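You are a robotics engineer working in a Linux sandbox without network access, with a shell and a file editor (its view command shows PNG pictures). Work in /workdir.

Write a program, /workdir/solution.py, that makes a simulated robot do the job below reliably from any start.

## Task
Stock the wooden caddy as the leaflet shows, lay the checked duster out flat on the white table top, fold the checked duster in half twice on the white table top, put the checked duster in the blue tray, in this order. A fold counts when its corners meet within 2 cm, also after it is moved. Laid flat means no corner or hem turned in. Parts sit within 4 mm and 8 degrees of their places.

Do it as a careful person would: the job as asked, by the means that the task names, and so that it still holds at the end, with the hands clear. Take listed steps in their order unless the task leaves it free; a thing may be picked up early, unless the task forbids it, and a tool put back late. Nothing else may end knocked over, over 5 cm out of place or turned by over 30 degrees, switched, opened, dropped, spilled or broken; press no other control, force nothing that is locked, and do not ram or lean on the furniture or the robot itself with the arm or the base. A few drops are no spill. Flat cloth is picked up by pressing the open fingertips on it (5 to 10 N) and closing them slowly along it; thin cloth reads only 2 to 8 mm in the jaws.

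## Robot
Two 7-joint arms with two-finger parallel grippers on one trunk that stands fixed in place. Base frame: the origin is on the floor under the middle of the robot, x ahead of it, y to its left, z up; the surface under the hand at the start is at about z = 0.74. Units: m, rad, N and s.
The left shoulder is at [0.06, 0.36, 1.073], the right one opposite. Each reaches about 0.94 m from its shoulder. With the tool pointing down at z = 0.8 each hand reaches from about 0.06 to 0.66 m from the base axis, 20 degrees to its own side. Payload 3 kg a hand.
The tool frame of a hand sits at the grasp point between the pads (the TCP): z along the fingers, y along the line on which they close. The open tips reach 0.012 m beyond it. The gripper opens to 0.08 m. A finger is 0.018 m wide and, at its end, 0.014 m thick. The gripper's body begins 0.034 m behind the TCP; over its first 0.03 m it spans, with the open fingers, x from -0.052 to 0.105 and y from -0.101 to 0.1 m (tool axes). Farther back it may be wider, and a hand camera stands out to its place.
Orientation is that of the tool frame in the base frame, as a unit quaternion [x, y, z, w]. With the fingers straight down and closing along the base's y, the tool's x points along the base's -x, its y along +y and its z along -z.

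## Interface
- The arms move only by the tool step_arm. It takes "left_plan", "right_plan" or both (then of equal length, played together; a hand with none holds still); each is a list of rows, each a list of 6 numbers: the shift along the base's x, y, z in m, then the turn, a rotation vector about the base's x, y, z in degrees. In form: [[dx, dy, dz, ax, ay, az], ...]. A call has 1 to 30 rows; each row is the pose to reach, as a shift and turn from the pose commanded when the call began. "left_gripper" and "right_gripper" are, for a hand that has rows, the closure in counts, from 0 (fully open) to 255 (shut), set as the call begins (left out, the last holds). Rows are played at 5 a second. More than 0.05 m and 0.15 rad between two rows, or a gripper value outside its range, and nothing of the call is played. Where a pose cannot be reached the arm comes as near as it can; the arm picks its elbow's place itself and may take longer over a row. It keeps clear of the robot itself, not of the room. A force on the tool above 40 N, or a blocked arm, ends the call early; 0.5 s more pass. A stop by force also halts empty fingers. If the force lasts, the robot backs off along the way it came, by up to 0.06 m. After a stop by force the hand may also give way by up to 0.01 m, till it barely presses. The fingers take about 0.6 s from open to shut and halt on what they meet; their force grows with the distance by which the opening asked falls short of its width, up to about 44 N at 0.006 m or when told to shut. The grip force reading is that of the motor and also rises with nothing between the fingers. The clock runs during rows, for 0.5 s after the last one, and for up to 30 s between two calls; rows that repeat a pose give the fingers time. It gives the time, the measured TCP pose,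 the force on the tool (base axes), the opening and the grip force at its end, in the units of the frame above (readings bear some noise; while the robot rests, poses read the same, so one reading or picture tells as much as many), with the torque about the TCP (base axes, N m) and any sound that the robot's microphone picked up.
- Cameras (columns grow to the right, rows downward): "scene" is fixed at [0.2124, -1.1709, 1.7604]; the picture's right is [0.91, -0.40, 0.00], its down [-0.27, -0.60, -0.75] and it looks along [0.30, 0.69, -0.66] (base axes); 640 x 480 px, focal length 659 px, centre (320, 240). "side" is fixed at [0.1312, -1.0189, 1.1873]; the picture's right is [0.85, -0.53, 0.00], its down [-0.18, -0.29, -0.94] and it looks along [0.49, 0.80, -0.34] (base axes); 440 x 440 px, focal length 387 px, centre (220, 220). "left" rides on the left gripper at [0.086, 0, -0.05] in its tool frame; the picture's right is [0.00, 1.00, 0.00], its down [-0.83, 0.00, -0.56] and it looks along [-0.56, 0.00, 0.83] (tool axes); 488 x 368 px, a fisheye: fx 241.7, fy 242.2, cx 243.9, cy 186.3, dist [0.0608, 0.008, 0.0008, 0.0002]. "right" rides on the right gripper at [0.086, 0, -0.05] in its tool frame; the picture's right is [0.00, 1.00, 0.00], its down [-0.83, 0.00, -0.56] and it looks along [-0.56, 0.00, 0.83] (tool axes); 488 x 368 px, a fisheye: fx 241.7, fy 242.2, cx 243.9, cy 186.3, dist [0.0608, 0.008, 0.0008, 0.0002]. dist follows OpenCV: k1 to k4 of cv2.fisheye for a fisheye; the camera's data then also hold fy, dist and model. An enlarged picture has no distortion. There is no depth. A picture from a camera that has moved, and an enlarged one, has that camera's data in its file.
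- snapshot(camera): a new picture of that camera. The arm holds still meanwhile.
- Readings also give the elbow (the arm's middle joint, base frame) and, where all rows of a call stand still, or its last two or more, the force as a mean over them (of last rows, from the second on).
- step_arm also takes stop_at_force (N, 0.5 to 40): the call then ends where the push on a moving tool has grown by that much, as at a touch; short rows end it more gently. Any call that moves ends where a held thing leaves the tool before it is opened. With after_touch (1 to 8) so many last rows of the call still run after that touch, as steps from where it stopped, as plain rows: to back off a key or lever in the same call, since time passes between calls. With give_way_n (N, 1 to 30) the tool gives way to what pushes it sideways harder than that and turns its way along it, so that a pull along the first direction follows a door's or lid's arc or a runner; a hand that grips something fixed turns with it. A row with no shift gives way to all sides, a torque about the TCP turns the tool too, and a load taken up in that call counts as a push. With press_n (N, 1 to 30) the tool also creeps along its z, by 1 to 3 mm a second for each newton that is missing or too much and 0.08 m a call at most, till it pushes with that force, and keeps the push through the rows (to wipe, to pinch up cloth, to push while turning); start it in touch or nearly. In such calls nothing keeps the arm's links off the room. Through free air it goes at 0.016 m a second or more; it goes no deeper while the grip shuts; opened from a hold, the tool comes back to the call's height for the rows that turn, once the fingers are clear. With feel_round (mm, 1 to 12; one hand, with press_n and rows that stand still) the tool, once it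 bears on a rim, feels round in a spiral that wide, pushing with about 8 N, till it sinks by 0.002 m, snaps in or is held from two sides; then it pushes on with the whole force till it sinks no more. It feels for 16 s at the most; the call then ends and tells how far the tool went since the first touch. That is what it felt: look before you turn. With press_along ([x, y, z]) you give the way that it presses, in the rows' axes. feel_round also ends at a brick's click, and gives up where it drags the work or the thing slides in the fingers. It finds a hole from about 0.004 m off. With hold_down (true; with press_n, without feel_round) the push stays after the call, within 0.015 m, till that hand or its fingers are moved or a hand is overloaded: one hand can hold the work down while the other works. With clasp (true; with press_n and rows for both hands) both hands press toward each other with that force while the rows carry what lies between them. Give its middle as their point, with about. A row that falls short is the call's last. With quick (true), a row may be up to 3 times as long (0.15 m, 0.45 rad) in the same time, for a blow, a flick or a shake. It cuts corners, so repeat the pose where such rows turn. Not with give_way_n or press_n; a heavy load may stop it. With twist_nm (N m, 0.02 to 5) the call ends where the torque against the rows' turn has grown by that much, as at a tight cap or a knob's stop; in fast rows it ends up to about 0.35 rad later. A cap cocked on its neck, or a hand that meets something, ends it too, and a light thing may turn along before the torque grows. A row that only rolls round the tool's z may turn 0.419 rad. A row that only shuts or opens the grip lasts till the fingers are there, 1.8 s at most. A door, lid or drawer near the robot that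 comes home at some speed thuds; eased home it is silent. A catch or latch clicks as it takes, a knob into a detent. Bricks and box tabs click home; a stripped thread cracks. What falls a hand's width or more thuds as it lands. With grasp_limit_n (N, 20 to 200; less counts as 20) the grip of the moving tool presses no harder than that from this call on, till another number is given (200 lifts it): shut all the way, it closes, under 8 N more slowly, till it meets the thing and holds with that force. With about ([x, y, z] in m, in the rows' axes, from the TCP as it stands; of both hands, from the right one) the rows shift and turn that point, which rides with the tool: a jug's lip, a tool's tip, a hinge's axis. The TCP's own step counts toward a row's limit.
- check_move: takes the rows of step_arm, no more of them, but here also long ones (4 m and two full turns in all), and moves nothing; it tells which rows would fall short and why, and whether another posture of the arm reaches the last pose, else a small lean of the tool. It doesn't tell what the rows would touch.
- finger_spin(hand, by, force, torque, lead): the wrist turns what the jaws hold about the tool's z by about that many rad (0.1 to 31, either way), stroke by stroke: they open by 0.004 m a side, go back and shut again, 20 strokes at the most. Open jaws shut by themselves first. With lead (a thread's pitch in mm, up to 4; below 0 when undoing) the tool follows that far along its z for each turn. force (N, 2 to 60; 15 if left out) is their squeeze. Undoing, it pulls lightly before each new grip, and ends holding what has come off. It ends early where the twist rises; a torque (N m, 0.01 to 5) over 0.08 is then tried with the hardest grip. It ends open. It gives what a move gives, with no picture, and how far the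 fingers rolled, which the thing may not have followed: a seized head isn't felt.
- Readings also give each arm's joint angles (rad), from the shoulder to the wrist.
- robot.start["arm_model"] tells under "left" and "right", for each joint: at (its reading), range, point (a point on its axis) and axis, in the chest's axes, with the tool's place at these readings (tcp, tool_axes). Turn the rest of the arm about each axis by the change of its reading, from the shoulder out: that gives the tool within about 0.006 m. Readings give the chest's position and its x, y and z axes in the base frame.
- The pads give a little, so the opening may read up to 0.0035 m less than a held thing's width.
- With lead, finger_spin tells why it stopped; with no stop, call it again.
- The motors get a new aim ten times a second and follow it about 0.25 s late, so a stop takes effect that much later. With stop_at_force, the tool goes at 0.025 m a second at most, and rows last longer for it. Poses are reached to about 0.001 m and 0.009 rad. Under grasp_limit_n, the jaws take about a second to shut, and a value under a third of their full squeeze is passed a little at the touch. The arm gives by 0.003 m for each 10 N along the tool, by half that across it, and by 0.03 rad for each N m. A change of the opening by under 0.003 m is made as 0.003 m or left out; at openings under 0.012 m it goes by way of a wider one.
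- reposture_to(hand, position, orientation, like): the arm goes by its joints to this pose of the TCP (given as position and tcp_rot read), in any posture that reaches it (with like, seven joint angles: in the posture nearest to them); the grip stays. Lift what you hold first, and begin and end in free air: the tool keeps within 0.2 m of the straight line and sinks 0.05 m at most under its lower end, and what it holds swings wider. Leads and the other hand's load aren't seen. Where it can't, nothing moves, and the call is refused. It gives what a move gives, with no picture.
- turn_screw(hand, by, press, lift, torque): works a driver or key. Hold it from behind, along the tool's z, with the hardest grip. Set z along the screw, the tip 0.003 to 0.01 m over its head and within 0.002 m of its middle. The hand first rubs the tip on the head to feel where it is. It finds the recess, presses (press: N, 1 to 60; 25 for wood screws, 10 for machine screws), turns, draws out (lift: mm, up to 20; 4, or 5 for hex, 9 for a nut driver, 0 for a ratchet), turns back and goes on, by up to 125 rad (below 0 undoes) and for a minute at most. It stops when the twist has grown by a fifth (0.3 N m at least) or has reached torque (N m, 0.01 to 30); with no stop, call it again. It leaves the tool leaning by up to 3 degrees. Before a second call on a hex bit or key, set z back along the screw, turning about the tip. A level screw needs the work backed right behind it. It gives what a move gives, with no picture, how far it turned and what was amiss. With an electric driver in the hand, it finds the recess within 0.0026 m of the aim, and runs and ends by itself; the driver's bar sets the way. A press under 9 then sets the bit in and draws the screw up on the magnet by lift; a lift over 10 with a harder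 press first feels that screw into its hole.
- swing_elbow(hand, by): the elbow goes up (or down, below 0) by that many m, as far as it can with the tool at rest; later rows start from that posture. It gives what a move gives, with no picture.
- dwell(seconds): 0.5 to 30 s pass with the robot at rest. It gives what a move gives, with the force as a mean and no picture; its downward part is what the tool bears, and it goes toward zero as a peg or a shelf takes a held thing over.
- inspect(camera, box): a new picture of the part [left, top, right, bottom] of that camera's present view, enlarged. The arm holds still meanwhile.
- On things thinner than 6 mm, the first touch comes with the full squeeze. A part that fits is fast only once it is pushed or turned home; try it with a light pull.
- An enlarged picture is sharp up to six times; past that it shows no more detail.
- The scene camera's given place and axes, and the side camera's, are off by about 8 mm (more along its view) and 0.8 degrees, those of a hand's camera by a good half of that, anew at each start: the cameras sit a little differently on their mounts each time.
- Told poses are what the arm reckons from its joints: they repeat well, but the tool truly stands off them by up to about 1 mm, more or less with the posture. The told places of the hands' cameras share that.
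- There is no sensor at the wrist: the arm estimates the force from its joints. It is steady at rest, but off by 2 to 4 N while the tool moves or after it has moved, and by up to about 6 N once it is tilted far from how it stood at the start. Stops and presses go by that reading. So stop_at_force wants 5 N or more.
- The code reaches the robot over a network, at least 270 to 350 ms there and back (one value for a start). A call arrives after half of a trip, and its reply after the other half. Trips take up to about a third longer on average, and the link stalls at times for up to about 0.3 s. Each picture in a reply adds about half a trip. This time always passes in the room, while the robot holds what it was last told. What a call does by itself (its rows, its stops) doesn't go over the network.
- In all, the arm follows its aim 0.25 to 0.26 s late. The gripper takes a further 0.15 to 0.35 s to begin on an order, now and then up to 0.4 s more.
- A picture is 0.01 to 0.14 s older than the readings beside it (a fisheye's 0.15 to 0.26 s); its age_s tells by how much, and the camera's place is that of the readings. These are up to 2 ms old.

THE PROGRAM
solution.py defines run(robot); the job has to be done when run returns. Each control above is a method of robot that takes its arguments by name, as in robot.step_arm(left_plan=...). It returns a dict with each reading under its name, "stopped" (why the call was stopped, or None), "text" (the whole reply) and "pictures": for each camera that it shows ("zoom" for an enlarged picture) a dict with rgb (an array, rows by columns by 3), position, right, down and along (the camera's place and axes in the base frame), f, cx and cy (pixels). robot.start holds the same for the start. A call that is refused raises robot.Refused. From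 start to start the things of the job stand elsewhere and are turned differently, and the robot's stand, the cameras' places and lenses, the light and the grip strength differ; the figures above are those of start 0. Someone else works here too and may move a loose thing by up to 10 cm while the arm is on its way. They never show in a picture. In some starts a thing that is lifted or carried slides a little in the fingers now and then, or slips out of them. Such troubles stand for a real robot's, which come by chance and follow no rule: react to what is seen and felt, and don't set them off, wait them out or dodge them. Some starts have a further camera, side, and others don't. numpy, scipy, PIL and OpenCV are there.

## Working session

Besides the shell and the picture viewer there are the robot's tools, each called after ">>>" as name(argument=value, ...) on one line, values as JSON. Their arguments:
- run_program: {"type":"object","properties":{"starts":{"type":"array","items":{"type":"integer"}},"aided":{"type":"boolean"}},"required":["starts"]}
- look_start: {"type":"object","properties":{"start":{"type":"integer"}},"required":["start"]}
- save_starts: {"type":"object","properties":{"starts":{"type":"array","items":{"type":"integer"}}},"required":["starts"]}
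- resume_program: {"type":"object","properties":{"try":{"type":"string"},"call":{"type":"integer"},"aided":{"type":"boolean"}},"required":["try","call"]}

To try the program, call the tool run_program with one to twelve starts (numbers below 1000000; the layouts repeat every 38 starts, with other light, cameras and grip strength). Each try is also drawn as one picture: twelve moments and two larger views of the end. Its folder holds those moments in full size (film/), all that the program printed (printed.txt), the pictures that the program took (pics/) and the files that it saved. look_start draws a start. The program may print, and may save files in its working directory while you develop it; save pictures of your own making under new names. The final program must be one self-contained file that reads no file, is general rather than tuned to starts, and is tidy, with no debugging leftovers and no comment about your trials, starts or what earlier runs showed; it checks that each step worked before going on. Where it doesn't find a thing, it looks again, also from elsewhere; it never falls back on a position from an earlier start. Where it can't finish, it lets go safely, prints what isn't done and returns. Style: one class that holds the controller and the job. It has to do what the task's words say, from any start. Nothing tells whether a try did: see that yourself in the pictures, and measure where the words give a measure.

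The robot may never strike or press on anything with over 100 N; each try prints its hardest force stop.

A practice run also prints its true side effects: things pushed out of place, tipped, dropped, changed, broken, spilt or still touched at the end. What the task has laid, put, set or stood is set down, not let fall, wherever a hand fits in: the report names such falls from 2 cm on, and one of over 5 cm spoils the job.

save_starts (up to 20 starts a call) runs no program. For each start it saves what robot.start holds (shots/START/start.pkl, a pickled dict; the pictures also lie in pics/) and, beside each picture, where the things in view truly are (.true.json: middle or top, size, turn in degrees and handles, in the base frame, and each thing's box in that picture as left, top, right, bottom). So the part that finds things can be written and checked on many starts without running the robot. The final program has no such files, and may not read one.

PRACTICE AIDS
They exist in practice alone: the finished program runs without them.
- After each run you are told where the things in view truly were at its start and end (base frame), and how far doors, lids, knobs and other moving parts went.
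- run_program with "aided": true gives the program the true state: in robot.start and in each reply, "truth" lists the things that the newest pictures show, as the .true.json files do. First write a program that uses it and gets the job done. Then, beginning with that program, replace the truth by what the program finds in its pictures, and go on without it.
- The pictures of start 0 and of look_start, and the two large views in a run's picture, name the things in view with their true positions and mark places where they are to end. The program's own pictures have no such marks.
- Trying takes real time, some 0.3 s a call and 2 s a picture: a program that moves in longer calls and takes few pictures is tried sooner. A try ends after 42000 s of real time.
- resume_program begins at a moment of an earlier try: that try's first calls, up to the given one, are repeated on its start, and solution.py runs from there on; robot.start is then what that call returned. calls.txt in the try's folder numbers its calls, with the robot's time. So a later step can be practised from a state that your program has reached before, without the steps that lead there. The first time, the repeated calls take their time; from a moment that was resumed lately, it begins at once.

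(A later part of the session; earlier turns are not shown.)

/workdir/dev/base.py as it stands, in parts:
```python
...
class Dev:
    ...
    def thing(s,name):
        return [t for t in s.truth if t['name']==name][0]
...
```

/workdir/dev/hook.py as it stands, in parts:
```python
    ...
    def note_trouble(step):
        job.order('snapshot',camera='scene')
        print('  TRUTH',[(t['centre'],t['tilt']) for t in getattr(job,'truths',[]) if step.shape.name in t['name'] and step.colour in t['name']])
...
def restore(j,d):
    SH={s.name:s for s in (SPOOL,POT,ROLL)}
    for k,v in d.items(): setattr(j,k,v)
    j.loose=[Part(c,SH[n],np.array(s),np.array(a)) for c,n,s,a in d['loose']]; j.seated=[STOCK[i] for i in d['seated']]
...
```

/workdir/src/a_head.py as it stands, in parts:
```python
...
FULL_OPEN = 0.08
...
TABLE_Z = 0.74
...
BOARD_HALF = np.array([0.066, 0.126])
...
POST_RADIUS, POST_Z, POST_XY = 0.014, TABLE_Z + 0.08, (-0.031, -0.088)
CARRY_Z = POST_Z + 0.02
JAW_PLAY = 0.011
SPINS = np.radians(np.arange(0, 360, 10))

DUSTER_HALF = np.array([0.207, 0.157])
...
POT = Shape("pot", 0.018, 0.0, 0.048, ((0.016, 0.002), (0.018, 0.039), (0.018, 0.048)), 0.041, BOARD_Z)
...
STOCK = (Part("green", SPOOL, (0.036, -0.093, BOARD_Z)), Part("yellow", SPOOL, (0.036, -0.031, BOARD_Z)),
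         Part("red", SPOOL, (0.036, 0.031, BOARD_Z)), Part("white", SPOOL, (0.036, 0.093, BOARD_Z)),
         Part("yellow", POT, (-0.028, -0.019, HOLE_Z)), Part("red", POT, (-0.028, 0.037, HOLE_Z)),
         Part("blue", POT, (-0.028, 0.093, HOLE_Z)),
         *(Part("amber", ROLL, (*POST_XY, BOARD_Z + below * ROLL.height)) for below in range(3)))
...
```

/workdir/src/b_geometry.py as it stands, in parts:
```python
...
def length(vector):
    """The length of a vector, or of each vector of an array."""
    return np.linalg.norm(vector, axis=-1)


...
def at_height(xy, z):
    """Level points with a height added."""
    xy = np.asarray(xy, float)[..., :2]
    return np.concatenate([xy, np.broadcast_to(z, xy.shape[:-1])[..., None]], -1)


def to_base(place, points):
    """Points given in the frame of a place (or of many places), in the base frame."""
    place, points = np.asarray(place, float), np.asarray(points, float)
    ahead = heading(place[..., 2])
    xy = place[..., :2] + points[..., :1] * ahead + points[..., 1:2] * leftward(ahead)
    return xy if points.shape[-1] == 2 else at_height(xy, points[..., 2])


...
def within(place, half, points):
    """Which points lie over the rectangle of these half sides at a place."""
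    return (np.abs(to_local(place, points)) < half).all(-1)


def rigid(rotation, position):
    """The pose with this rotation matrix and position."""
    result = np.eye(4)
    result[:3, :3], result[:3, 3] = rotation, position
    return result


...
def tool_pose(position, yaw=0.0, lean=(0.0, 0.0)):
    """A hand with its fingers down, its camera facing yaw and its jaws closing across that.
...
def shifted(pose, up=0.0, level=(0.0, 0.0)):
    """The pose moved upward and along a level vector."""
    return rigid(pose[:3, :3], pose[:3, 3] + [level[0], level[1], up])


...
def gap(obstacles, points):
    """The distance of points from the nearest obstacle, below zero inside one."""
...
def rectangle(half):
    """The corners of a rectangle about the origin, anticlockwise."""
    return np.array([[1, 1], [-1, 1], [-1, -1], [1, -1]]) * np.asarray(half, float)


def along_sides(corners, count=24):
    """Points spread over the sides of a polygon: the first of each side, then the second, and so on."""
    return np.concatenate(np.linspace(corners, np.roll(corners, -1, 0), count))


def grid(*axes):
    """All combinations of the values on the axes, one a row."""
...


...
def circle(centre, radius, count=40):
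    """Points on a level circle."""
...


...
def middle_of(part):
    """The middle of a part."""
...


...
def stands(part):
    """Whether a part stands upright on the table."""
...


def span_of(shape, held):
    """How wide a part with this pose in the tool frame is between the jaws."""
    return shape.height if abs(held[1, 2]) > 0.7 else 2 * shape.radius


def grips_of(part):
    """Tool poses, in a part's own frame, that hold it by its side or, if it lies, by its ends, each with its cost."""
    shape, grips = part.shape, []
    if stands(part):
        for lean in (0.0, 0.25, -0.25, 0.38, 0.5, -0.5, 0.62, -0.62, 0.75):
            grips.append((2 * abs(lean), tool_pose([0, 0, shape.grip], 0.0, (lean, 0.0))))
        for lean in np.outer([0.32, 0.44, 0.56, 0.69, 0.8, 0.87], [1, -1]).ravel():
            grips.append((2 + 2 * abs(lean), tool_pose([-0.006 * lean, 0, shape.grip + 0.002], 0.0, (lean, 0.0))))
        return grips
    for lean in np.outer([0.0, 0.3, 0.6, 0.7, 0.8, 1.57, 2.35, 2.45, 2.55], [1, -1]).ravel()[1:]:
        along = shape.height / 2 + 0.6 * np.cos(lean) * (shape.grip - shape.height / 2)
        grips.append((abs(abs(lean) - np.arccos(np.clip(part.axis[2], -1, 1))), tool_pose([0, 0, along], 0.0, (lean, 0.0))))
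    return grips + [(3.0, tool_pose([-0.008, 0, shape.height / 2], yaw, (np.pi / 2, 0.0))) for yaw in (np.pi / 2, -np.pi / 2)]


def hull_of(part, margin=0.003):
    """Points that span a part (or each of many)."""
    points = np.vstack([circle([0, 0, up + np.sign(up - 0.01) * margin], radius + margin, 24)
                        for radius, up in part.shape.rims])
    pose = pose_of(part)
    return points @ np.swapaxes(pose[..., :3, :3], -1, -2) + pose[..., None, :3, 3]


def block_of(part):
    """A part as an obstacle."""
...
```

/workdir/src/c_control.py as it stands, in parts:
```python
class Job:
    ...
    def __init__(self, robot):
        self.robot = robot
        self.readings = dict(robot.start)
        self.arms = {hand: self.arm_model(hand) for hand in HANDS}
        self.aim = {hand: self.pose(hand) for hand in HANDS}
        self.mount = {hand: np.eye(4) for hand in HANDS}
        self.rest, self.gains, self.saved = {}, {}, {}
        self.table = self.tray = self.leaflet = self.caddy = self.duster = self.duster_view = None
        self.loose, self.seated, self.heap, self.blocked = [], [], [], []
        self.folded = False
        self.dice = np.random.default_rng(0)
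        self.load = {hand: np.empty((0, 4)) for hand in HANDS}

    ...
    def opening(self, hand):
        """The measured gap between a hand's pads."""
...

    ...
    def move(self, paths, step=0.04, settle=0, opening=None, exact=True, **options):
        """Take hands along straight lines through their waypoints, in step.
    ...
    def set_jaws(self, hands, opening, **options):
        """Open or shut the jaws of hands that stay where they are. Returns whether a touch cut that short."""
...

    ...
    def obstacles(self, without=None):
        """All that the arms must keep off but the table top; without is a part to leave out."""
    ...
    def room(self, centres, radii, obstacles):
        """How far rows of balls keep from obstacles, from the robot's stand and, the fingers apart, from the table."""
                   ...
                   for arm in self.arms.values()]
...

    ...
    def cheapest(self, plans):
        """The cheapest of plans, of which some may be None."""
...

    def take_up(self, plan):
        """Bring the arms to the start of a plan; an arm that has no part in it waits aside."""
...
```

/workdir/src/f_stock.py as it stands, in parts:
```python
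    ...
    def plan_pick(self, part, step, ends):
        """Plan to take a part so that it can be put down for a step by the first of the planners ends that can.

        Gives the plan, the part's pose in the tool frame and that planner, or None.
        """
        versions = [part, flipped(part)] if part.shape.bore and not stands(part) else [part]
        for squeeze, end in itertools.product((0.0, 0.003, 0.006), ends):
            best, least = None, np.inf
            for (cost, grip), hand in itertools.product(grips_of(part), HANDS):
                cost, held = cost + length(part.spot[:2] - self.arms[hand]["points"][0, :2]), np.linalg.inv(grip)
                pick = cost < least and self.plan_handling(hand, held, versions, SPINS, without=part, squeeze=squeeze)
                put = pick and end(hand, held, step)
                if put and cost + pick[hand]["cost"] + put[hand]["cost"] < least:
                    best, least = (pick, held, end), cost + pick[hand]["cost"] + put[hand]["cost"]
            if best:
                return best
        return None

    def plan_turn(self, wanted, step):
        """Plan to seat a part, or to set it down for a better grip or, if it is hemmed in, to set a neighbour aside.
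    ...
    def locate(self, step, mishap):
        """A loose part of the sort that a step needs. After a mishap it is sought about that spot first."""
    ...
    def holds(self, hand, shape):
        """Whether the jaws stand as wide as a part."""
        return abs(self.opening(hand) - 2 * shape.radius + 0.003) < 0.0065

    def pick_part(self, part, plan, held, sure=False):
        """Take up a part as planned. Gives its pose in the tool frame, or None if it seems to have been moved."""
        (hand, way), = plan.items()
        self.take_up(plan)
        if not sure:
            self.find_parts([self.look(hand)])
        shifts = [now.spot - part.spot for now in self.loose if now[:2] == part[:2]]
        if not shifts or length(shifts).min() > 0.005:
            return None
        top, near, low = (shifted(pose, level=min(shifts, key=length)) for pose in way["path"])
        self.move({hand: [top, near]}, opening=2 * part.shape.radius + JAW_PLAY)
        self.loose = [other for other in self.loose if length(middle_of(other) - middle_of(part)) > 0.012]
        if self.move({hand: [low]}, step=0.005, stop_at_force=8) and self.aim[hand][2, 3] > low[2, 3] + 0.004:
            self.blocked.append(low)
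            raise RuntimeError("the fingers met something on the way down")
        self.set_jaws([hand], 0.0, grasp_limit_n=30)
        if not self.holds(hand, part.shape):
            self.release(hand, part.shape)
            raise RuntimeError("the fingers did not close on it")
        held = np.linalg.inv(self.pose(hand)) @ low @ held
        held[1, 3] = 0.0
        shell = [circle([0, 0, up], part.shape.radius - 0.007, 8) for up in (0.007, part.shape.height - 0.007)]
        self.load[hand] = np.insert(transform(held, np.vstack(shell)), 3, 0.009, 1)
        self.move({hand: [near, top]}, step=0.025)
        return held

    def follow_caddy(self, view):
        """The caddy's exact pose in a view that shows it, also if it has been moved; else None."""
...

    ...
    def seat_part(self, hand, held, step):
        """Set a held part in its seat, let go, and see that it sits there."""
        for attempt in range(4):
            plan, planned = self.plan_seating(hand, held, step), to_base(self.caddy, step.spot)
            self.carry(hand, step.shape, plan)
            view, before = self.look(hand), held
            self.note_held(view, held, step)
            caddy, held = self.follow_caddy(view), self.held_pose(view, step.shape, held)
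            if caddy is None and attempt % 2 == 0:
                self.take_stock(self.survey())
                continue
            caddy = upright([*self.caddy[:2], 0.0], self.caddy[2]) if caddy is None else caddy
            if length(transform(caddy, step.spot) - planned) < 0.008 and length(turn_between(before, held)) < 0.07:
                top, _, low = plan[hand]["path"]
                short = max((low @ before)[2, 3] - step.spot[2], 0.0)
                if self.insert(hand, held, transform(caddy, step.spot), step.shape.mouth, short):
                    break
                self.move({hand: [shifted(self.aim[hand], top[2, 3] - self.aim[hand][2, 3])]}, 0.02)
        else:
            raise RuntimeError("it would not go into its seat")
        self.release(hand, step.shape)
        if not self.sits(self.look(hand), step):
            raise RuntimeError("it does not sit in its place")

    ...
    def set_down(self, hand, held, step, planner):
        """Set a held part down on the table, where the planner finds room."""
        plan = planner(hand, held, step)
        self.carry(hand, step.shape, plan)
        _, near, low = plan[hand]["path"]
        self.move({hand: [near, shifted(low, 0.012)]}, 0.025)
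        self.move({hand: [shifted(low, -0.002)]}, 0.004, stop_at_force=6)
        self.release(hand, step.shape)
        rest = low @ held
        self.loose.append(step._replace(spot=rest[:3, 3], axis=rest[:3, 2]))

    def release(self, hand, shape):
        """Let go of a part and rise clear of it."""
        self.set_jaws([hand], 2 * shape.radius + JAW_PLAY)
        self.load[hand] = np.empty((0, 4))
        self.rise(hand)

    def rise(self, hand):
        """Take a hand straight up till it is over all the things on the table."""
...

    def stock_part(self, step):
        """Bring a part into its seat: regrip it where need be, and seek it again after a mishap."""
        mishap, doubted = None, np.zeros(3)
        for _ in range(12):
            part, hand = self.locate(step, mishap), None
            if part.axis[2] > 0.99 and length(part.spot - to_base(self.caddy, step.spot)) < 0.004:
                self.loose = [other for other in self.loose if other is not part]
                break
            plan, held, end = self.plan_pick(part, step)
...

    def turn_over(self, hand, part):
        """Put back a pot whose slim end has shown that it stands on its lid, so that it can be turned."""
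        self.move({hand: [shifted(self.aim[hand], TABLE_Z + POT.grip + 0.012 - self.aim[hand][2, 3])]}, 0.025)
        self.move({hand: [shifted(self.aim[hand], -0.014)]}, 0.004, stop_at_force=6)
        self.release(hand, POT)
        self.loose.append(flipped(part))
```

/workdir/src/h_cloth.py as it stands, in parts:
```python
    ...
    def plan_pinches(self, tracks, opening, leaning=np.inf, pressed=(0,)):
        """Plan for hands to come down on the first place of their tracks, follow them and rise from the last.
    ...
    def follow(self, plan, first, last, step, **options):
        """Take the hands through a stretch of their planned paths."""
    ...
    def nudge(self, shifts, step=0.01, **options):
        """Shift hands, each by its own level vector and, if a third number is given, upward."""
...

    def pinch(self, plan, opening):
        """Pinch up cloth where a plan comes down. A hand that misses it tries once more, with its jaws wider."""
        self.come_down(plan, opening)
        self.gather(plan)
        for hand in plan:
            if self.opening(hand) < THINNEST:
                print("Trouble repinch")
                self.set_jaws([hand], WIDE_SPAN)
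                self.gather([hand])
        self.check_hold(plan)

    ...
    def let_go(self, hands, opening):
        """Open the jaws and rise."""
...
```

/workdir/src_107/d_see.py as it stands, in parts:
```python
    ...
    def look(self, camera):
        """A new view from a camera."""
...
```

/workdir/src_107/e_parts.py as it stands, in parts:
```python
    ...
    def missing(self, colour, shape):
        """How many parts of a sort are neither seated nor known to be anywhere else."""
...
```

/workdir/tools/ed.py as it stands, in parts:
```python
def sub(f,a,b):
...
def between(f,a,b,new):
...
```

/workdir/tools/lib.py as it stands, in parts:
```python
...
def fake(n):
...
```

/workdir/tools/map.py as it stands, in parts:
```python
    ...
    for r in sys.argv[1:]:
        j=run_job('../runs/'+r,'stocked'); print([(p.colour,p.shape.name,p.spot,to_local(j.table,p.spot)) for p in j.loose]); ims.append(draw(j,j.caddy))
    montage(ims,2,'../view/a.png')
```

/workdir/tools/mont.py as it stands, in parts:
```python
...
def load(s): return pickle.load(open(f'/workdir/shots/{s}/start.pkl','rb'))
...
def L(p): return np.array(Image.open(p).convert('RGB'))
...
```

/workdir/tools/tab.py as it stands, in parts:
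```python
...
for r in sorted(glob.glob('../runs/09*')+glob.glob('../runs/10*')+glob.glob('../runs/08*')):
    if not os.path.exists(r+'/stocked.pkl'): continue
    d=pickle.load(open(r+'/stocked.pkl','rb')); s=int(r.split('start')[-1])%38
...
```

View /workdir/view/a.png

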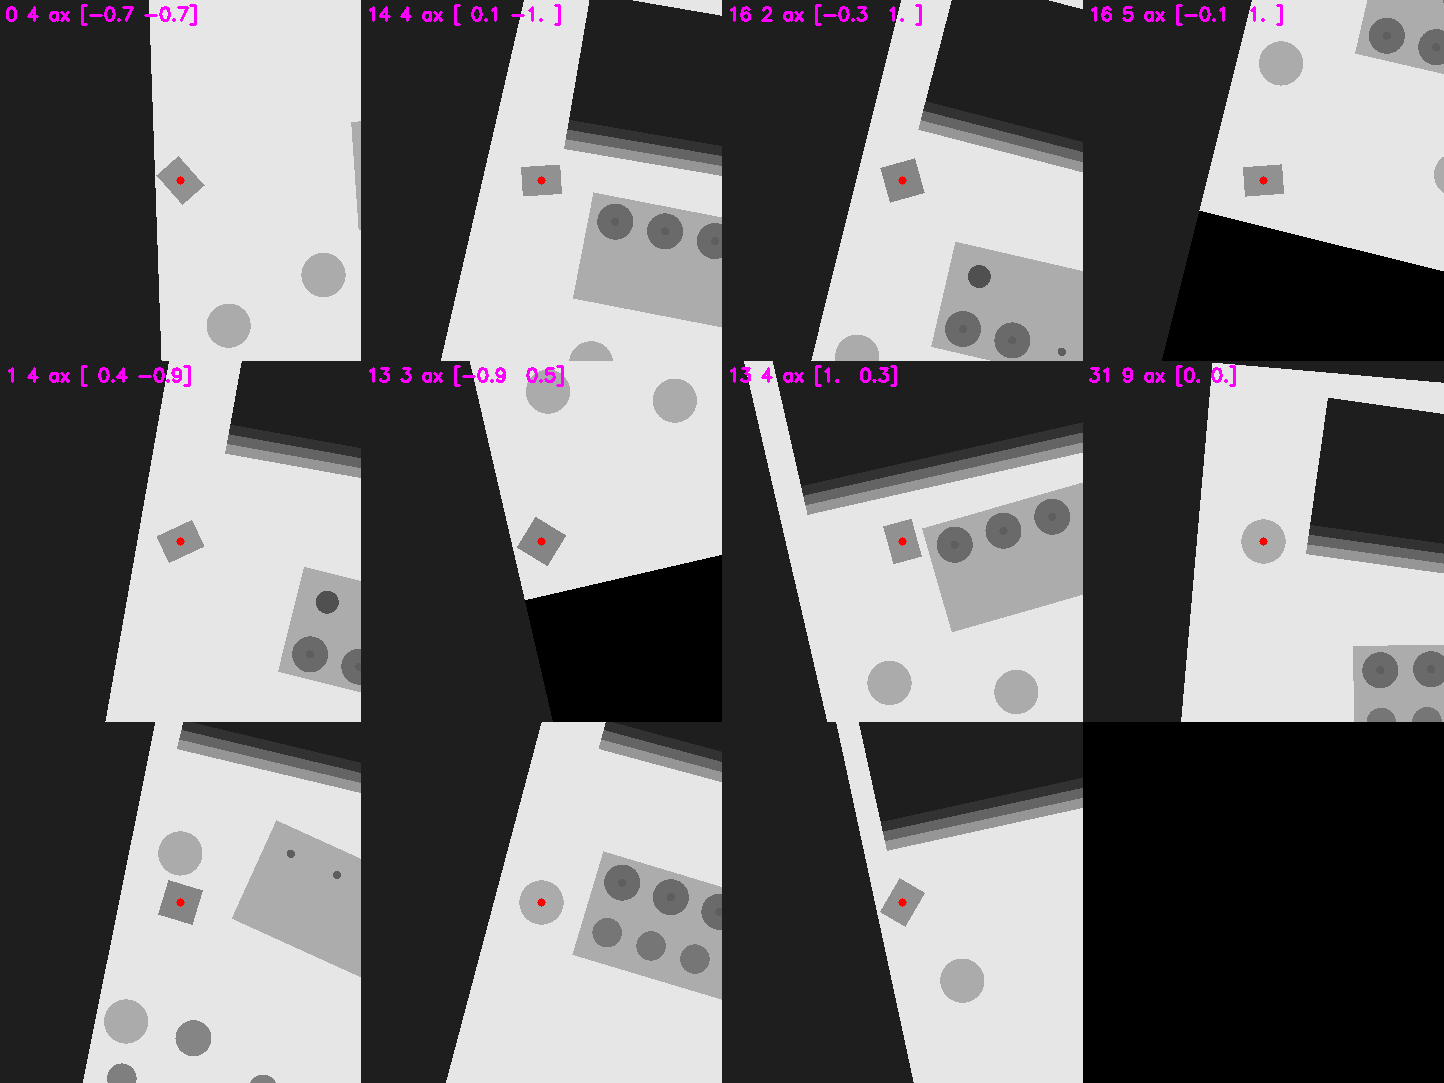

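```bash
cd /workdir && sed -n 23,255p src/e_parts.py
```

```text
    def find_caddy(self, views, places):
        """Find the caddy by its pattern of colours, searching from places. Tells whether it was seen."""
        marks = {"amber": [at_height(grid([-0.06, 0.0, 0.06], [-0.118, -0.06, 0.005, 0.063, 0.118]), BOARD_Z)]}
        for part in STOCK[:-3]:
            z = part.spot[2] + part.shape.height if part in self.seated else (part.spot[2] + BOARD_Z) / 2
            marks.setdefault(part.colour, []).append(circle([*part.spot[:2], z], 0.016 if part.shape.bore else 0.006, 6))
        layers = [(view, tint(view["image"], colour), np.vstack(points))
                  for colour, points in marks.items() for view in views if colour != "white"]

        def likeness(places, _):
            found = np.hstack([sample(view, to_base(places[:, None], points), image) for view, image, points in layers])
            return np.nansum(found, 1, keepdims=True) / np.maximum(np.isfinite(found).sum(1, keepdims=True), 35)

        place, marks = best_place(likeness, places, 0.016, 0.003, BOARD_HALF[1])
        self.contrast = marks
        if marks[0] > 0.5:
            self.caddy = place
        return marks[0] > 0.5

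    def fit_caddy(self, view):
        """The caddy's exact pose in a view, or None if it is not seen about where it stood."""
        outline = along_sides(at_height(rectangle(BOARD_HALF), BOARD_Z))
        strokes = [np.stack([outline[:-4], outline[4:]], 1), rim([*POST_XY, POST_Z], POST_RADIUS - 0.0025, 20)]
        for part in STOCK[:-3]:
            if part in self.seated:
                strokes.append(rim(np.add(part.spot, [0, 0, part.shape.height]), part.shape.radius))
            elif part.shape is SPOOL:
                strokes.append(rim(part.spot, DISC_RADIUS))
            else:
                strokes += [rim([*part.spot[:2], BOARD_Z], HOLE_RADIUS), rim([DOT_X, part.spot[1], BOARD_Z], DOT_RADIUS)]
        start = upright([*self.caddy[:2], 0.0], self.caddy[2])
        pose, share = fit_edges(view, np.vstack(strokes), start, (0.005, 0.005, 0, 0, 0, 0.05))
        self.share = share
        if share < 0.35:
            return None
        self.caddy = np.array([*pose[:2, 3], bearing(pose[:2, 0])])
        return pose

    def find_heap(self, views):
        """Find the crumpled duster, as the largest patch of reddish checks, and keep it as an obstacle."""
        spots = level_grid(self.table, 0.78, 0.004, TABLE_Z + 0.02)
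        votes = []
        for view in views:
            vote = sample(view, spots, reddish(view["image"]) * ~self.on_leaflet(view))
            votes.append(np.where(unit(view["frame"][:3, 3] - spots)[..., 2] > 0.65, vote - 0.4, np.nan))
        checks = (np.nansum(votes, 0) > 0) & within(self.table, TABLE_HALF, spots) & ~within(self.caddy, BOARD_HALF, spots)
        patches, count = ndimage.label(ndimage.binary_closing(checks, iterations=2))
        if count:
            patch = np.float32(spots[patches == 1 + np.bincount(patches.ravel())[1:].argmax(), :2])
            self.duster, way = line_through(patch)
            self.heap = [block([*middle, np.radians(turn)], np.array(sides) / 2 - 0.01, HEAP_Z, 0.016)
                         for middle, sides, turn in map(cv2.minAreaRect, np.array_split(patch[np.argsort(patch @ way)], 4))]

    def accounted_for(self, view, colour):
        """The pixels of a view where things already known may show a colour."""
        hulls = [hull_of(part) for part in self.loose + self.in_caddy() if colour in (part.colour, "white")]
        for part in STOCK:
            if part.colour == colour and part.shape is not ROLL:
                radius = DISC_RADIUS if part.shape is SPOOL else HOLE_RADIUS
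                hulls.append(circle(to_base(self.caddy, [*part.spot[:2], BOARD_Z]), radius + 0.002))
            if part[:2] == (colour, POT):
                hulls.append(circle(to_base(self.caddy, [DOT_X, part.spot[1], BOARD_Z]), DOT_RADIUS + 0.002))
        if colour == "amber":
            hulls += [hull_of_block(wood) for wood in self.caddy_obstacles()[:6]]
        if colour == "blue":
            hulls.append(hull_of_block(block(self.tray, TRAY_HALF, TABLE_Z + TRAY_HEIGHT), 0.005))
        if colour in ("red", "white"):
            hulls += map(hull_of_block, self.heap)
        beyond_table = colour in ("blue", "white") and ~within(self.table, TABLE_HALF - 0.006, ground(view))
        return covered(view, hulls) | beyond_table

    def on_leaflet(self, view):
        """The pixels of a view that the leaflet takes up."""
        return covered(view, [] if self.leaflet is None else [to_base(self.leaflet, along_sides(self.leaflet_card()))])

    def part_marks(self, view, raster, colour, shape):
        """How well a view bears out that a part's top lies at each point of a 2 mm raster; NaN if it cannot tell."""
        share = tint(view["image"], colour) * (colour == "white" or ~self.accounted_for(view, colour))
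        layers = np.dstack([share, view["image"].max(-1), self.on_leaflet(view)])
        share, value, on_card = np.moveaxis(np.nan_to_num(sample(view, raster, layers), nan=-1.0), -1, 0)
        usable = (value >= 0) & (unit(view["frame"][:3, 3] - raster)[..., 2] > 0.55)
        if self.leaflet is not None:
            usable &= (on_card <= 0) | (to_local(self.leaflet, raster)[..., 0] < 0.01)
        radius, bore = shape.radius / 0.002, shape.bore / 0.002
        face = (bore + 1 if bore else -1, radius - 1)
        light = np.maximum(ring_mean(value, *face), 1)
        if colour == "white":
            beyond = np.clip((ring_mean(value, radius + 1, radius + 3) / light - 0.8) / 0.3, 0, 1)
        else:
            beyond = ring_mean(share, radius + 1, radius + 3)
        if shape is SPOOL:
            middle = np.clip(1.5 * ring_mean(value, -1, bore - 1) / light - 0.6, 0, 1)
        else:
            middle = ring_mean(share, -1, bore - 1) if bore else np.abs(ring_mean(value, -1, 2) / light - 1)
        usable = ring_mean(np.float32(usable), -1, radius + 2) > 0.98
        usable &= within(self.table, TABLE_HALF - 0.005, raster) & ~within(self.caddy, BOARD_HALF, raster)
        return np.where(usable, ring_mean(share, *face) - 0.6 * beyond - 1.2 * middle, np.nan)

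    def find_parts(self, views):
        """Bring the list of standing parts up to date, as far as views show the table."""
        eyes = np.array([view["frame"][:3, 3] for view in views])
        reach = 1.4 * (eyes[:, 2:] - TABLE_Z) + 0.02
        low = np.clip((to_local(self.table, eyes) - reach).min(0), -TABLE_HALF - 0.05, TABLE_HALF - 0.1)
        high = np.clip((to_local(self.table, eyes) + reach).max(0), low + 0.1, TABLE_HALF + 0.03)
        spots = to_base(self.table, np.stack(np.meshgrid(*map(np.arange, low, high, (0.002, 0.002))), -1))
        for colour, shape in dict.fromkeys(part[:2] for part in STOCK):
            before = [part for part in self.loose if part[:2] == (colour, shape) and stands(part)]
            self.loose = [part for part in self.loose if part[:2] != (colour, shape) or not stands(part)]
            wanted = self.missing(colour, shape)
            if wanted <= 0:
                continue
            raster = at_height(spots, TABLE_Z + shape.height)
            marks = np.array([self.part_marks(view, raster, colour, shape) for view in views])
            weights = length(eyes[:, None, None] - raster) ** -6 * np.isfinite(marks)
            marks, seen = np.nansum(marks * weights, 0) / (weights.sum(0) + 1e-9), spots[weights.any(0)]
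            found = []
            while len(found) < wanted and marks.max() > 0.6:
                peak = np.unravel_index(marks.argmax(), marks.shape)
                pose, _ = self.fit_part(views[weights[(..., *peak)].argmax()], shape,
                                        upright(at_height(spots[peak], TABLE_Z)), (0.003, 0.003, 0, 0, 0, 0))
                self.marks = getattr(self, "marks", []) + [round(float(marks.max()), 2)]
                found.append(Part(colour, shape, pose[:3, 3]))
                marks[length(spots - spots[peak]) < 1.8 * shape.radius] = 0
            found += [part for part in before if (length(seen - part.spot[:2]) < 0.008).sum() < 45
                      and all(length(part.spot - new.spot) > 0.03 for new in found)]
            self.loose += found[:wanted]

    def missing(self, colour, shape):
        """How many parts of a sort are neither seated nor known to be anywhere else."""
        wanted, known = ([part[:2] for part in parts].count((colour, shape)) for parts in (STOCK, self.seated + self.loose))
        return wanted - known

    @staticmethod
    def fit_part(view, shape, pose, freedom, reaches=(4, 2.5, 2)):
        """The exact pose of a part whose foot is about at pose, and how well its edges bear that out."""
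        eye = transform(np.linalg.inv(pose), view["frame"][:3, 3])
        foot = rim([0, 0, shape.rims[0][1]], shape.rims[0][0], 90)
        strokes = [foot[unit(foot[:, 0, :2]) @ eye[:2] > shape.radius + 0.3 * length(eye[:2])],
                   rim([0, 0, shape.height], shape.radius, 60)]
        strokes += [rim([0, 0, shape.height], shape.bore, 20)] if shape.bore else []
        return fit_edges(view, np.vstack(strokes), pose, freedom, reaches)

    def stray_signs(self, view, colour):
        """From 0 to 1 for each pixel: whether it shows a thing of a colour that is not accounted for.

        A white spool is told from the table by its ridges.
        """
        image, known = view["image"], self.accounted_for(view, colour)
        signs = np.nan_to_num(tint(image, colour))
        if colour == "amber":
            known &= covered(view, map(hull_of, self.loose + self.in_caddy())) | (image[..., 2] > 0.38 * image[..., 0])
        if colour == "white":
            grey = np.log(view["whole"].mean(-1) + 20)
            detail = np.abs(cv2.GaussianBlur(grey, (0, 0), 0.6) - cv2.GaussianBlur(grey, (0, 0), 1.5))
            neutral = np.ptp(image, axis=-1) < 0.16 * image.max(-1) + 6
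            edges = np.uint8((detail > 0.02) & ndimage.minimum_filter(neutral & ~known, 7))
            backdrop = covered(view, [to_base(place, along_sides(at_height(rectangle(half - 0.004), z)))
                                      for place, half, z in ((self.caddy, BOARD_HALF, BOARD_Z),
                                                             (self.tray, TRAY_HALF - 0.008, TABLE_Z))])
            signs = np.float32((cv2.morphologyEx(edges, cv2.MORPH_CLOSE, disc(6)) > 0) | (backdrop & neutral))
        return signs * ~(known | ndimage.maximum_filter(self.on_leaflet(view), round(0.035 * view["focal"][0])))

    def stray_spots(self, views, colour):
        """The likeliest spots of a thing of a colour that is not accounted for, the best first."""
        spots = level_grid(self.table, 0.78, 0.004, TABLE_Z + 0.028)
        signs = []
        for view in views:
            layers = np.dstack([self.stray_signs(view, colour), view["image"][..., 0]])
            sign, seen = np.moveaxis(sample(view, spots, layers), -1, 0)
            signs.append(np.where(np.isfinite(seen) & (unit(view["frame"][:3, 3] - spots)[..., 2] > 0.6), sign, np.nan))
        marks = ring_mean(np.nansum(signs, 0) / np.maximum(np.isfinite(signs).sum(0), 1), -1, 5)
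        marks *= within(self.table, TABLE_HALF, spots)
        found = []
        while len(found) < 2 and marks.max() > 0.25:
            found.append(spots[np.unravel_index(marks.argmax(), marks.shape)])
            print("  stray spot", found[-1], marks.max())
            marks[length(spots - found[-1]) < 0.05] = 0
        return found

    def silhouette(self, view, colour, spot):
        """An enlarged view at a quarter of its size: 1 on the stray part about a spot, -1 off it, else about 0."""
        signs = ndimage.binary_opening(self.stray_signs(view, colour) > 0.5, iterations=10)
        blobs, count = ndimage.label(ndimage.maximum_filter(signs, 80))
        inside = np.zeros(signs.shape, np.uint8)
        if count:
            signs &= blobs == np.bincount(blobs[signs]).argmax()
            cv2.fillConvexPoly(inside, cv2.convexHull(cv2.findNonZero(np.uint8(signs))), 1)
        in_front = [hull_of_block(thing) for thing in self.caddy_obstacles()[1:]
                    if length(thing[:2] - view["frame"][:2, 3]) < length(spot[:2] - view["frame"][:2, 3])]
        unsure = covered(view, in_front) | self.on_leaflet(view) | np.isnan(view["image"][..., 0])
        layer = np.where(inside, 1.0, np.where(unsure | self.accounted_for(view, colour), -0.05, -1.0))
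        return cv2.resize(layer, None, fx=0.25, fy=0.25, interpolation=cv2.INTER_AREA)

    def fit_stray(self, views, step, spot, least):
        """The part, in any attitude, that best fits what enlarged views show about a spot; None if by less than least."""
        if step.colour == "white":
            match, layers = ridge_match, [edge_ways(view["image"]) for view in views]
        else:
            match, layers = outline_match, [self.silhouette(view, step.colour, spot) for view in views]

        def parts(guesses):
            axis = unit(guesses[..., 3:])
            return Part(step.colour, step.shape, guesses[..., :3] - axis * step.shape.height / 2, axis)

        chance = np.random.default_rng(0)
        axes = [(0, 0, 1), (0, 0, -1), *circle([0, 0, 0], 1, 12), *circle([0, 0, 1], 1, 6), *circle([0, 0, -1], 1, 6)]
        guesses = np.hstack([np.tile(spot, (len(axes), 1)), 0.03 * unit(axes)])
        for spread in np.geomspace(0.008, 0.0003, 30):
            trials = guesses[:, None] + spread * chance.normal(size=(len(guesses), 20, 6)) * (np.arange(20) > 0)[:, None]
            marks = match(views, layers, parts(np.concatenate(trials))).reshape(len(guesses), -1)
            order = np.argsort(-marks.max(1))[:max(len(guesses) - 1, 4)]
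            guesses = trials[order, marks.argmax(1)[order]]
        part = parts(guesses[0])
        print("  stray", middle_of(part), part.axis, marks.max(1)[order])
        if marks.max() < least or hull_of(part, 0.0)[:, 2].min() < TABLE_Z - 0.008:
            return None
        return flipped(part) if step.shape.bore and part.axis[2] < 0 else part

    def examine(self, step, spot, least):
        """Look closely from several sides at a stray part about a spot. Gives it as it lies, or None."""
        outward, views = bearing(spot[:2]), []
        for turn, slant in ((0.0, 0.15), (-1.1, 0.7), (0.9, 0.7)):
            view = self.look_at(spot, 0.21, yaw=outward + turn, slant=slant)
            if view is not None:
                views.append(self.enlarge(view, spot, 0.06))
        self.note_stray(views, step, spot)
        part = self.fit_stray(views, step, spot, least) if len(views) > 1 else None
        if part is None or hull_of(part, 0.0)[:, 2].min() > TABLE_Z + 0.0035 or 0.15 < abs(part.axis[2]) < 0.98:
            return part
        axis = unit(part.axis * ([0, 0, 1] if abs(part.axis[2]) > 0.5 else [1, 1, 0]))
        middle = at_height(middle_of(part), TABLE_Z + (part.shape.height / 2 if axis[2] else part.shape.radius))
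        return part._replace(spot=middle - axis * part.shape.height / 2, axis=axis)
```

```bash
cd /workdir && python3 - <<'E'
exec(open('tools/ed.py').read())
f='src/f_stock.py'
between('src/b_geometry.py','def span_of','def hull_of(part','''def span_of(shape, held):
    """How wide a part with this pose in the tool frame is between the jaws."""
    return shape.height * abs(held[1, 2]) + 2 * shape.radius * length(held[1, :2])


def grips_of(part):
    """Tool poses, in a part's own frame, that hold it by its side, each with its cost."""
    shape, grips = part.shape, []
    if stands(part):
        for lean in (0.0, 0.25, -0.25, 0.38, 0.5, -0.5, 0.62, -0.62, 0.75):
            grips.append((2 * abs(lean), tool_pose([0, 0, shape.grip], 0.0, (lean, 0.0))))
        for lean in np.outer([0.32, 0.44, 0.56, 0.69, 0.8, 0.87], [1, -1]).ravel():
            grips.append((2 + 2 * abs(lean), tool_pose([-0.006 * lean, 0, shape.grip + 0.002], 0.0, (lean, 0.0))))
        return grips
    for lean in np.outer([0.0, 0.3, 0.6, 0.7, 0.8, 1.57, 2.35, 2.45, 2.55], [1, -1]).ravel()[1:]:
        along = shape.height / 2 + 0.6 * np.cos(lean) * (shape.grip - shape.height / 2)
        grips.append((abs(abs(lean) - np.arccos(np.clip(part.axis[2], -1, 1))), tool_pose([0, 0, along], 0.0, (lean, 0.0))))
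    return grips


def makeshift_grips(shape):
    """Grips, as grips_of gives them, that will do to move a lying part: slanted, askew or by its ends."""
    above = tool_pose([-0.006, 0, shape.height / 2], 0.0, (np.pi / 2, 0.0))
    return [(3 + abs(np.sin(2 * skew)) + abs(lean),
             above @ rigid(Rotation.from_euler("ZY", [skew, lean]).as_matrix(), (0, 0, 0)))
            for skew, lean in grid(np.radians(np.arange(0, 360, 22.5)), [0.0, 0.3, 0.55, -0.45])]


''')
sub(f,'itertools.product(grips_of(part), HANDS)','itertools.product(grips_of(part) + makeshift_grips(part.shape) * (end == self.plan_laying), HANDS)')
sub(f,'''        return abs(self.opening(hand) - 2 * shape.radius + 0.003) < 0.0065''','''        return min(2 * shape.radius, self.spans[hand]) - 0.0095 < self.opening(hand) < self.spans[hand] + 0.0035''')
sub(f,'''        self.move({hand: [top, near]}, opening=2 * part.shape.radius + JAW_PLAY)''','''        self.spans[hand] = span_of(part.shape, held)
        self.move({hand: [top, near]}, opening=self.spans[hand] + JAW_PLAY)''')
sub(f,'        held[1, 3] = 0.0\n','        held[1, 3] = -held[1, 2] * part.shape.height / 2\n')
s=open(f).read().replace('self.release(hand, part.shape)','self.release(hand)').replace('self.release(hand, step.shape)','self.release(hand)').replace('self.release(hand, POT)','self.release(hand)'); open(f,'w').write(s)
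sub(f,'def release(self, hand, shape):','def release(self, hand):')
sub(f,'self.set_jaws([hand], 2 * shape.radius + JAW_PLAY)','self.set_jaws([hand], self.spans[hand] + JAW_PLAY)')
sub('src/c_control.py','''        self.load = {hand''','''        self.spans, self.caddy_shift = {}, np.zeros(2)
        self.load = {hand''')
sub(f,'''        """Set a held part down on the table, where the planner finds room."""''','''        """Set a held part down on the table, where the planner finds room. One that lies may roll, so it has to be sought."""''')
sub(f,'''        rest = low @ held
        self.loose.append(step._replace(spot=rest[:3, 3], axis=rest[:3, 2]))
''','''        if planner == self.plan_standing:
            self.loose.append(step._replace(spot=at_height((low @ held)[:2, 3], TABLE_Z)))
''')
between(f,'    def stock_part','    def turn_over','''    def shift_caddy(self, part):
        """Draw the caddy by its post away from a part that it hems in, but not so far that it is out of place."""
        shifts = circle([0, 0, 0], CADDY_LEEWAY, 24)[:, :2] - self.caddy_shift
        boards = to_base(self.caddy, along_sides(rectangle(BOARD_HALF))) + np.vstack([shifts, [0, 0]])[:, None]
        others = [thing for thing in self.obstacles() if not within(self.caddy, BOARD_HALF, thing[:2])]
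        gaps = length(boards - middle_of(part)[:2]).min(1)
        gains = (gaps - gaps[-1]) * (gap(others, at_height(boards, TABLE_Z + 0.002)).min(1) > 0.002)
        if gaps[-1] > 0.13 or gains.max() < 0.01:
            raise RuntimeError("no hand can get at it")
        post, shift = to_base(self.caddy, POST_XY), shifts[gains.argmax()]
        plan = self.cheapest(self.plan_pinches({hand: np.array([[*post, yaw, POST_Z - 0.005], [*post + shift, yaw, POST_Z + 0.025]])}, 0.046, pressed=())
                             for hand in HANDS for yaw in np.arange(0, np.pi, 0.4))
        if self.take_hold(plan, 0.046):
            self.nudge(dict.fromkeys(plan, shift), 0.005, stop_at_force=20)
            self.caddy, self.caddy_shift = self.caddy + [*shift, 0.0], self.caddy_shift + shift
        self.let_go(plan, 0.046)
        self.follow_caddy(self.look(*plan))

    def stock_part(self, step):
        """Bring a part into its seat: make room and regrip it where need be, and seek it again after a mishap."""
        mishap, doubted = None, np.zeros(3)
        for _ in range(16):
            part = self.locate(step, mishap)
            if part.axis[2] > 0.99 and length(part.spot - to_base(self.caddy, step.spot)) < 0.004:
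                self.loose = [other for other in self.loose if other is not part]
                break
            turn, mishap = self.plan_turn(part, step), None
            if turn is None:
                print("Trouble hemmed")
                self.shift_caddy(part)
                continue
            part, sort, plan, held, end = turn
            (hand,) = plan
            print("  plan", hand, part.colour, end.__name__, np.degrees(np.arccos(-held[2, 2])), span_of(part.shape, held))
            try:
                held = self.pick_part(part, plan, held, sure=length(part.spot - doubted) < 0.005)
                if held is None:
                    doubted = part.spot
                    self.loose = [other for other in self.loose if length(other.spot - part.spot) > 0.003]
                elif part.shape is POT and stands(part) and self.opening(hand) < 2 * POT.rims[0][0] + 0.0005:
                    self.turn_over(hand, part)
                elif end == self.plan_seating:
                    self.seat_part(hand, held, step)
                    break
                else:
                    self.set_down(hand, held, sort, end)
            except RuntimeError as trouble:
                print(f"Trouble with the {part.colour} {part.shape.name}: {trouble}")
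                self.note_trouble(part)
                self.rise(hand)
                if len(self.load[hand]) and self.holds(hand, part.shape):
                    self.set_down(hand, held, sort, self.plan_standing if end == self.plan_seating else end)
                else:
                    self.load[hand] = np.empty((0, 4))
                    self.set_jaws([hand], FULL_OPEN)
            mishap = self.aim[hand][:3, 3] if self.missing(*step[:2]) > 0 else None
        else:
            raise RuntimeError("it kept going astray")
        self.seated.append(step)

''')
sub('src/j_fold.py','''            self.take_up(plan)
            self.move({hand: [way["path"][0], shifted(way["path"][1], 0.03)] for hand, way in plan.items()}, opening=0.04)
            if not self.follow(plan, 1, 2, 0.005, stop_at_force=8):
                self.set_jaws(plan, 0.0, grasp_limit_n=200)
''','''            if self.take_hold(plan, 0.04):
''')
sub('src/h_cloth.py','''    def pinch(self''','''    def take_hold(self, plan, opening):
        """Come down round a rigid thing as planned and shut the jaws on it. Tells whether they got there."""
        self.take_up(plan)
        self.move({hand: [way["path"][0], shifted(way["path"][1], 0.03)] for hand, way in plan.items()}, opening=opening)
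        if self.follow(plan, 1, 2, 0.005, stop_at_force=8):
            return False
        self.set_jaws(plan, 0.0, grasp_limit_n=200)
        return True

    def pinch(self''')
sub('src/a_head.py','JAW_PLAY = 0.011\n','JAW_PLAY = 0.011\nCADDY_LEEWAY = 0.042\n')
E
cd tools; cat > t.py <<'E'
from lib import *
print(makeshift_grips(POT)[1])
C=[(s,k,st) for s,k,st in pickle.load(open('/tmp/rest0.pkl','rb'))+pickle.load(open('/tmp/rest1.pkl','rb'))]
C+=[(int(r[-3:])%38,k,pickle.load(open('../runs/'+r+'/stocked.pkl','rb'))) for r,k in (('101_start196',2),('101_start215',9),('107_start247',6))]
for s,k,st in C:
    j=fake(s); restore(j,st); step=STOCK[k]; p=j.locate(step,None) if k<9 or s!=31 else j.loose[-1]
    for again in (0,1):
        t0=time.time(); t=j.plan_turn(p,step); print(s,k,'%.0fs'%(time.time()-t0),t and (t[0].colour,t[0].shape.name,round(span_of(t[0].shape,t[3]),3),t[4].__name__))
        if t: break
        j.follow_caddy=lambda v:None
        try: j.shift_caddy(p); print('  shifted',j.caddy_shift)
        except RuntimeError as e: print('  ',e); break
E
python3 t.py
```

```text
(np.float64(3.3), array([[-0.2955,  0.    ,  0.9553, -0.006 ],
       [ 0.    ,  1.    ,  0.    ,  0.    ],
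       [-0.9553,  0.    , -0.2955,  0.024 ],
       [ 0.    ,  0.    ,  0.    ,  1.    ]]))
0 4 3s ('yellow', 'pot', np.float64(0.058), 'plan_laying')
14 4 2s ('yellow', 'pot', np.float64(0.058), 'plan_laying')
16 2 4s ('red', 'spool', np.float64(0.057), 'plan_laying')
16 5 2s ('red', 'pot', np.float64(0.036), 'plan_laying')
1 4 2s ('yellow', 'pot', np.float64(0.058), 'plan_laying')
13 3 5s ('white', 'spool', np.float64(0.057), 'plan_laying')
13 4 3s ('yellow', 'pot', np.float64(0.036), 'plan_laying')
31 9 8s None
   no hand can get at it
6 2 5s ('red', 'spool', np.float64(0.057), 'plan_laying')
25 9 9s None
  shifted [-0.0109 -0.0406]
25 9 1s ('amber', 'tape roll', np.float64(0.054), 'plan_seating')
19 6 6s ('blue', 'pot', np.float64(0.058), 'plan_laying')
```

```bash
cd /workdir && sed -i 's/3 + abs(np.sin(2 \* skew)) + abs(lean)/3 + 3 * abs(np.sin(2 * skew)) + abs(lean)/' src/b_geometry.py && cat tools/tab.py tools/expo.py; grep -n "Trouble\|STAGE\|stopped.*N" runs/101_start191/log.txt | cut -c1-200 | head -20; cd tools; python3 - <<'E'
from lib import *
F=sorted(glob.glob('../runs/101_start191/pics/*.png')); print([f.split('/')[-1] for f in F[:30]])
montage([cv2.resize(L(f),(488,368)) for f in F[:3]+F[16:25]],4,'../view/a.png')
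E
```

```text
from lib import *
import os
for r in sorted(glob.glob('../runs/09*')+glob.glob('../runs/10*')+glob.glob('../runs/08*')):
    if not os.path.exists(r+'/stocked.pkl'): continue
    d=pickle.load(open(r+'/stocked.pkl','rb')); s=int(r.split('start')[-1])%38
    T=TR.things(s); t=TR.get(T,'white table top'); p=np.array([*t.get('centre',t.get('top'))[:2],np.radians(t['yaw']+90)])
    print(r[8:],s,np.round(to_local(p,d['table'])*1000),round(d['table'][2]-p[2],3),p, d['leaflet'] is None)
import glob,numpy as np
from mont import L
seen={}
for f in sorted(glob.glob('../runs/*/pics/000_left.png')+glob.glob('../shots/*/pics/000_left.png')):
    s=f.split('/')[2].split('start')[-1]
    if not s.isdigit() or int(s) in seen: continue
    o=[]
    for c in ('left','right','scene'):
        im=L(f.replace('000_left','000_'+c)); g=im[40:250,100:400].reshape(-1,3); o+=[int(np.percentile(g.min(1),70)),round(float((g.min(1)>=250).mean()),2)]
    seen[int(s)]=o
A=np.array([[s,*o] for s,o in seen.items()]); print(len(A))
for k,c in ((1,'left'),(3,'right'),(5,'scene')):
    print(c,sorted(A[:,k].astype(int).tolist())); print([(int(a[0]),a[k],a[k+1]) for a in A if a[k]>225 or a[k]<90])
47:Trouble with the green spool: the fingers met something on the way down
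55:#51 84.0/100 repo  l n0 p[0.6735, 0.4789, 0.9487] f[2.4, -0.2, -0.3] w0.0801 dq 0.44 stopped (left hand): the force on the tool passed its limit at 40 N (the readings are from after the stop); the 
56:#52 86.0/102 repo  l n0 p[0.6301, 0.4837, 0.933] f[1.3, -5.7, 1.8] w0.0801 dq 0.38 stopped (left hand): the force on the tool passed its limit at 40 N (the readings are from after the stop); the co
69:#64 109.6/125 repo  l n0 p[0.6835, 0.4792, 1.039] f[-2.6, -9.4, -1.2] w0.0801 dq 0.07 stopped (left hand): the force on the tool passed its limit at 150 N (the readings are from after the stop); th
72:#65 115.6/137 repo  l n0 p[0.6887, 0.4775, 1.0213] f[-0.9, -5.1, -2.5] w0.0801 dq 0.57 stopped (left hand): the force on the tool passed its limit at 40 N (the readings are from after the stop); th
73:#66 117.3/139 repo  l n0 p[0.6744, 0.4786, 0.9971] f[-2.1, -5.9, 1.4] w0.0801 dq 0.65 stopped (left hand): the force on the tool passed its limit at 40 N (the readings are from after the stop); the
205:#174 307.4/344 repo  l n0 p[0.6841, 0.4787, 1.0395] f[-0.3, -2.4, -0.7] w0.0437 dq 0.07 stopped (left hand): the force on the tool passed its limit at 151 N (the readings are from after the stop);
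218:#183 326.7/367 repo  l n0 p[0.8709, 0.4602, 0.8793] f[0.6, -3.0, 0.6] w0.0549 dq 0.12 stopped (left hand): the force on the tool passed its limit at 72 N (the readings are from after the stop); th
219:Trouble with the yellow pot: stopped (left hand): the force on the tool passed its limit at 72 N (the readings are from after the stop); the commanded pose is now the measured one
225:#188 334.3/375 repo  l n0 p[0.7694, 0.4649, 1.0144] f[-0.1, -0.5, -0.5] w0.0798 dq 1.35 stopped (left hand): the force on the tool passed its limit at 40 N (the readings are from after the stop); 
232:#195 345.2/385 repo  l n0 p[0.684, 0.4787, 1.0396] f[-0.1, -5.3, -1.3] w0.0798 dq 0.07 stopped (left hand): the force on the tool passed its limit at 152 N (the readings are from after the stop); 
235:#196 349.4/392 repo  l n0 p[0.7002, 0.4766, 1.0327] f[-3.7, -7.2, -0.6] w0.0798 dq 0.66 stopped (left hand): the force on the tool passed its limit at 40 N (the readings are from after the stop); 
236:#197 350.7/393 repo  l n0 p[0.7092, 0.4758, 1.0295] f[-0.4, -6.2, -0.1] w0.0798 dq 0.69 stopped (left hand): the force on the tool passed its limit at 40 N (the readings are from after the stop); 
244:#204 359.8/402 repo  l n0 p[0.8263, 0.4643, 0.902] f[-1.0, -3.6, -1.4] w0.0798 dq 1.24 stopped (left hand): the force on the tool passed its limit at 68 N (the readings are from after the stop); t
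251:#208 371.1/414 repo  l n0 p[0.8708, 0.4622, 0.8883] f[2.8, -1.1, -1.8] w0.0798 dq 0.82 stopped (left hand): the force on the tool passed its limit at 46 N (the readings are from after the stop); t
252:Trouble with the yellow pot: stopped (left hand): the force on the tool passed its limit at 46 N (the readings are from after the stop); the commanded pose is now the measured one
256:#211 375.1/417 repo  l n0 p[0.8065, 0.4598, 0.9826] f[0.4, -0.4, 2.1] w0.0798 dq 0.13 stopped (left hand): the force on the tool passed its limit at 40 N (the readings are from after the stop); th
265:#220 391.8/432 repo  l n0 p[0.6842, 0.4791, 1.0397] f[1.4, -6.0, 0.2] w0.0798 dq 0.07 stopped (left hand): the force on the tool passed its limit at 161 N (the readings are from after the stop); t
268:#221 396.1/437 repo  l n0 p[0.7178, 0.4752, 1.0246] f[-1.8, -5.4, -0.5] w0.0798 dq 0.57 stopped (left hand): the force on the tool passed its limit at 40 N (the readings are from after the stop); 
269:#222 397.5/438 repo  l n0 p[0.7307, 0.474, 1.0191] f[-2.0, -4.3, 0.0] w0.0798 dq 0.75 stopped (left hand): the force on the tool passed its limit at 40 N (the readings are from after the stop); th
['000_left.png', '000_right.png', '000_scene.png', '000_side.png', '005_left.png', '007_left.png', '009_left.png', '012_left.png', '014_left.png', '017_left.png', '019_left.png', '023_right.png', '026_right.png', '028_right.png', '030_right.png', '033_right.png', '036_right.png', '038_right.png', '041_right.png', '043_right.png', '047_left.png', '050_left.png', '051_scene.png', '054_left.png', '057_scene.png', '061_left.png', '067_left.png', '068_zoom.png', '072_right.png', '074_right.png']
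```

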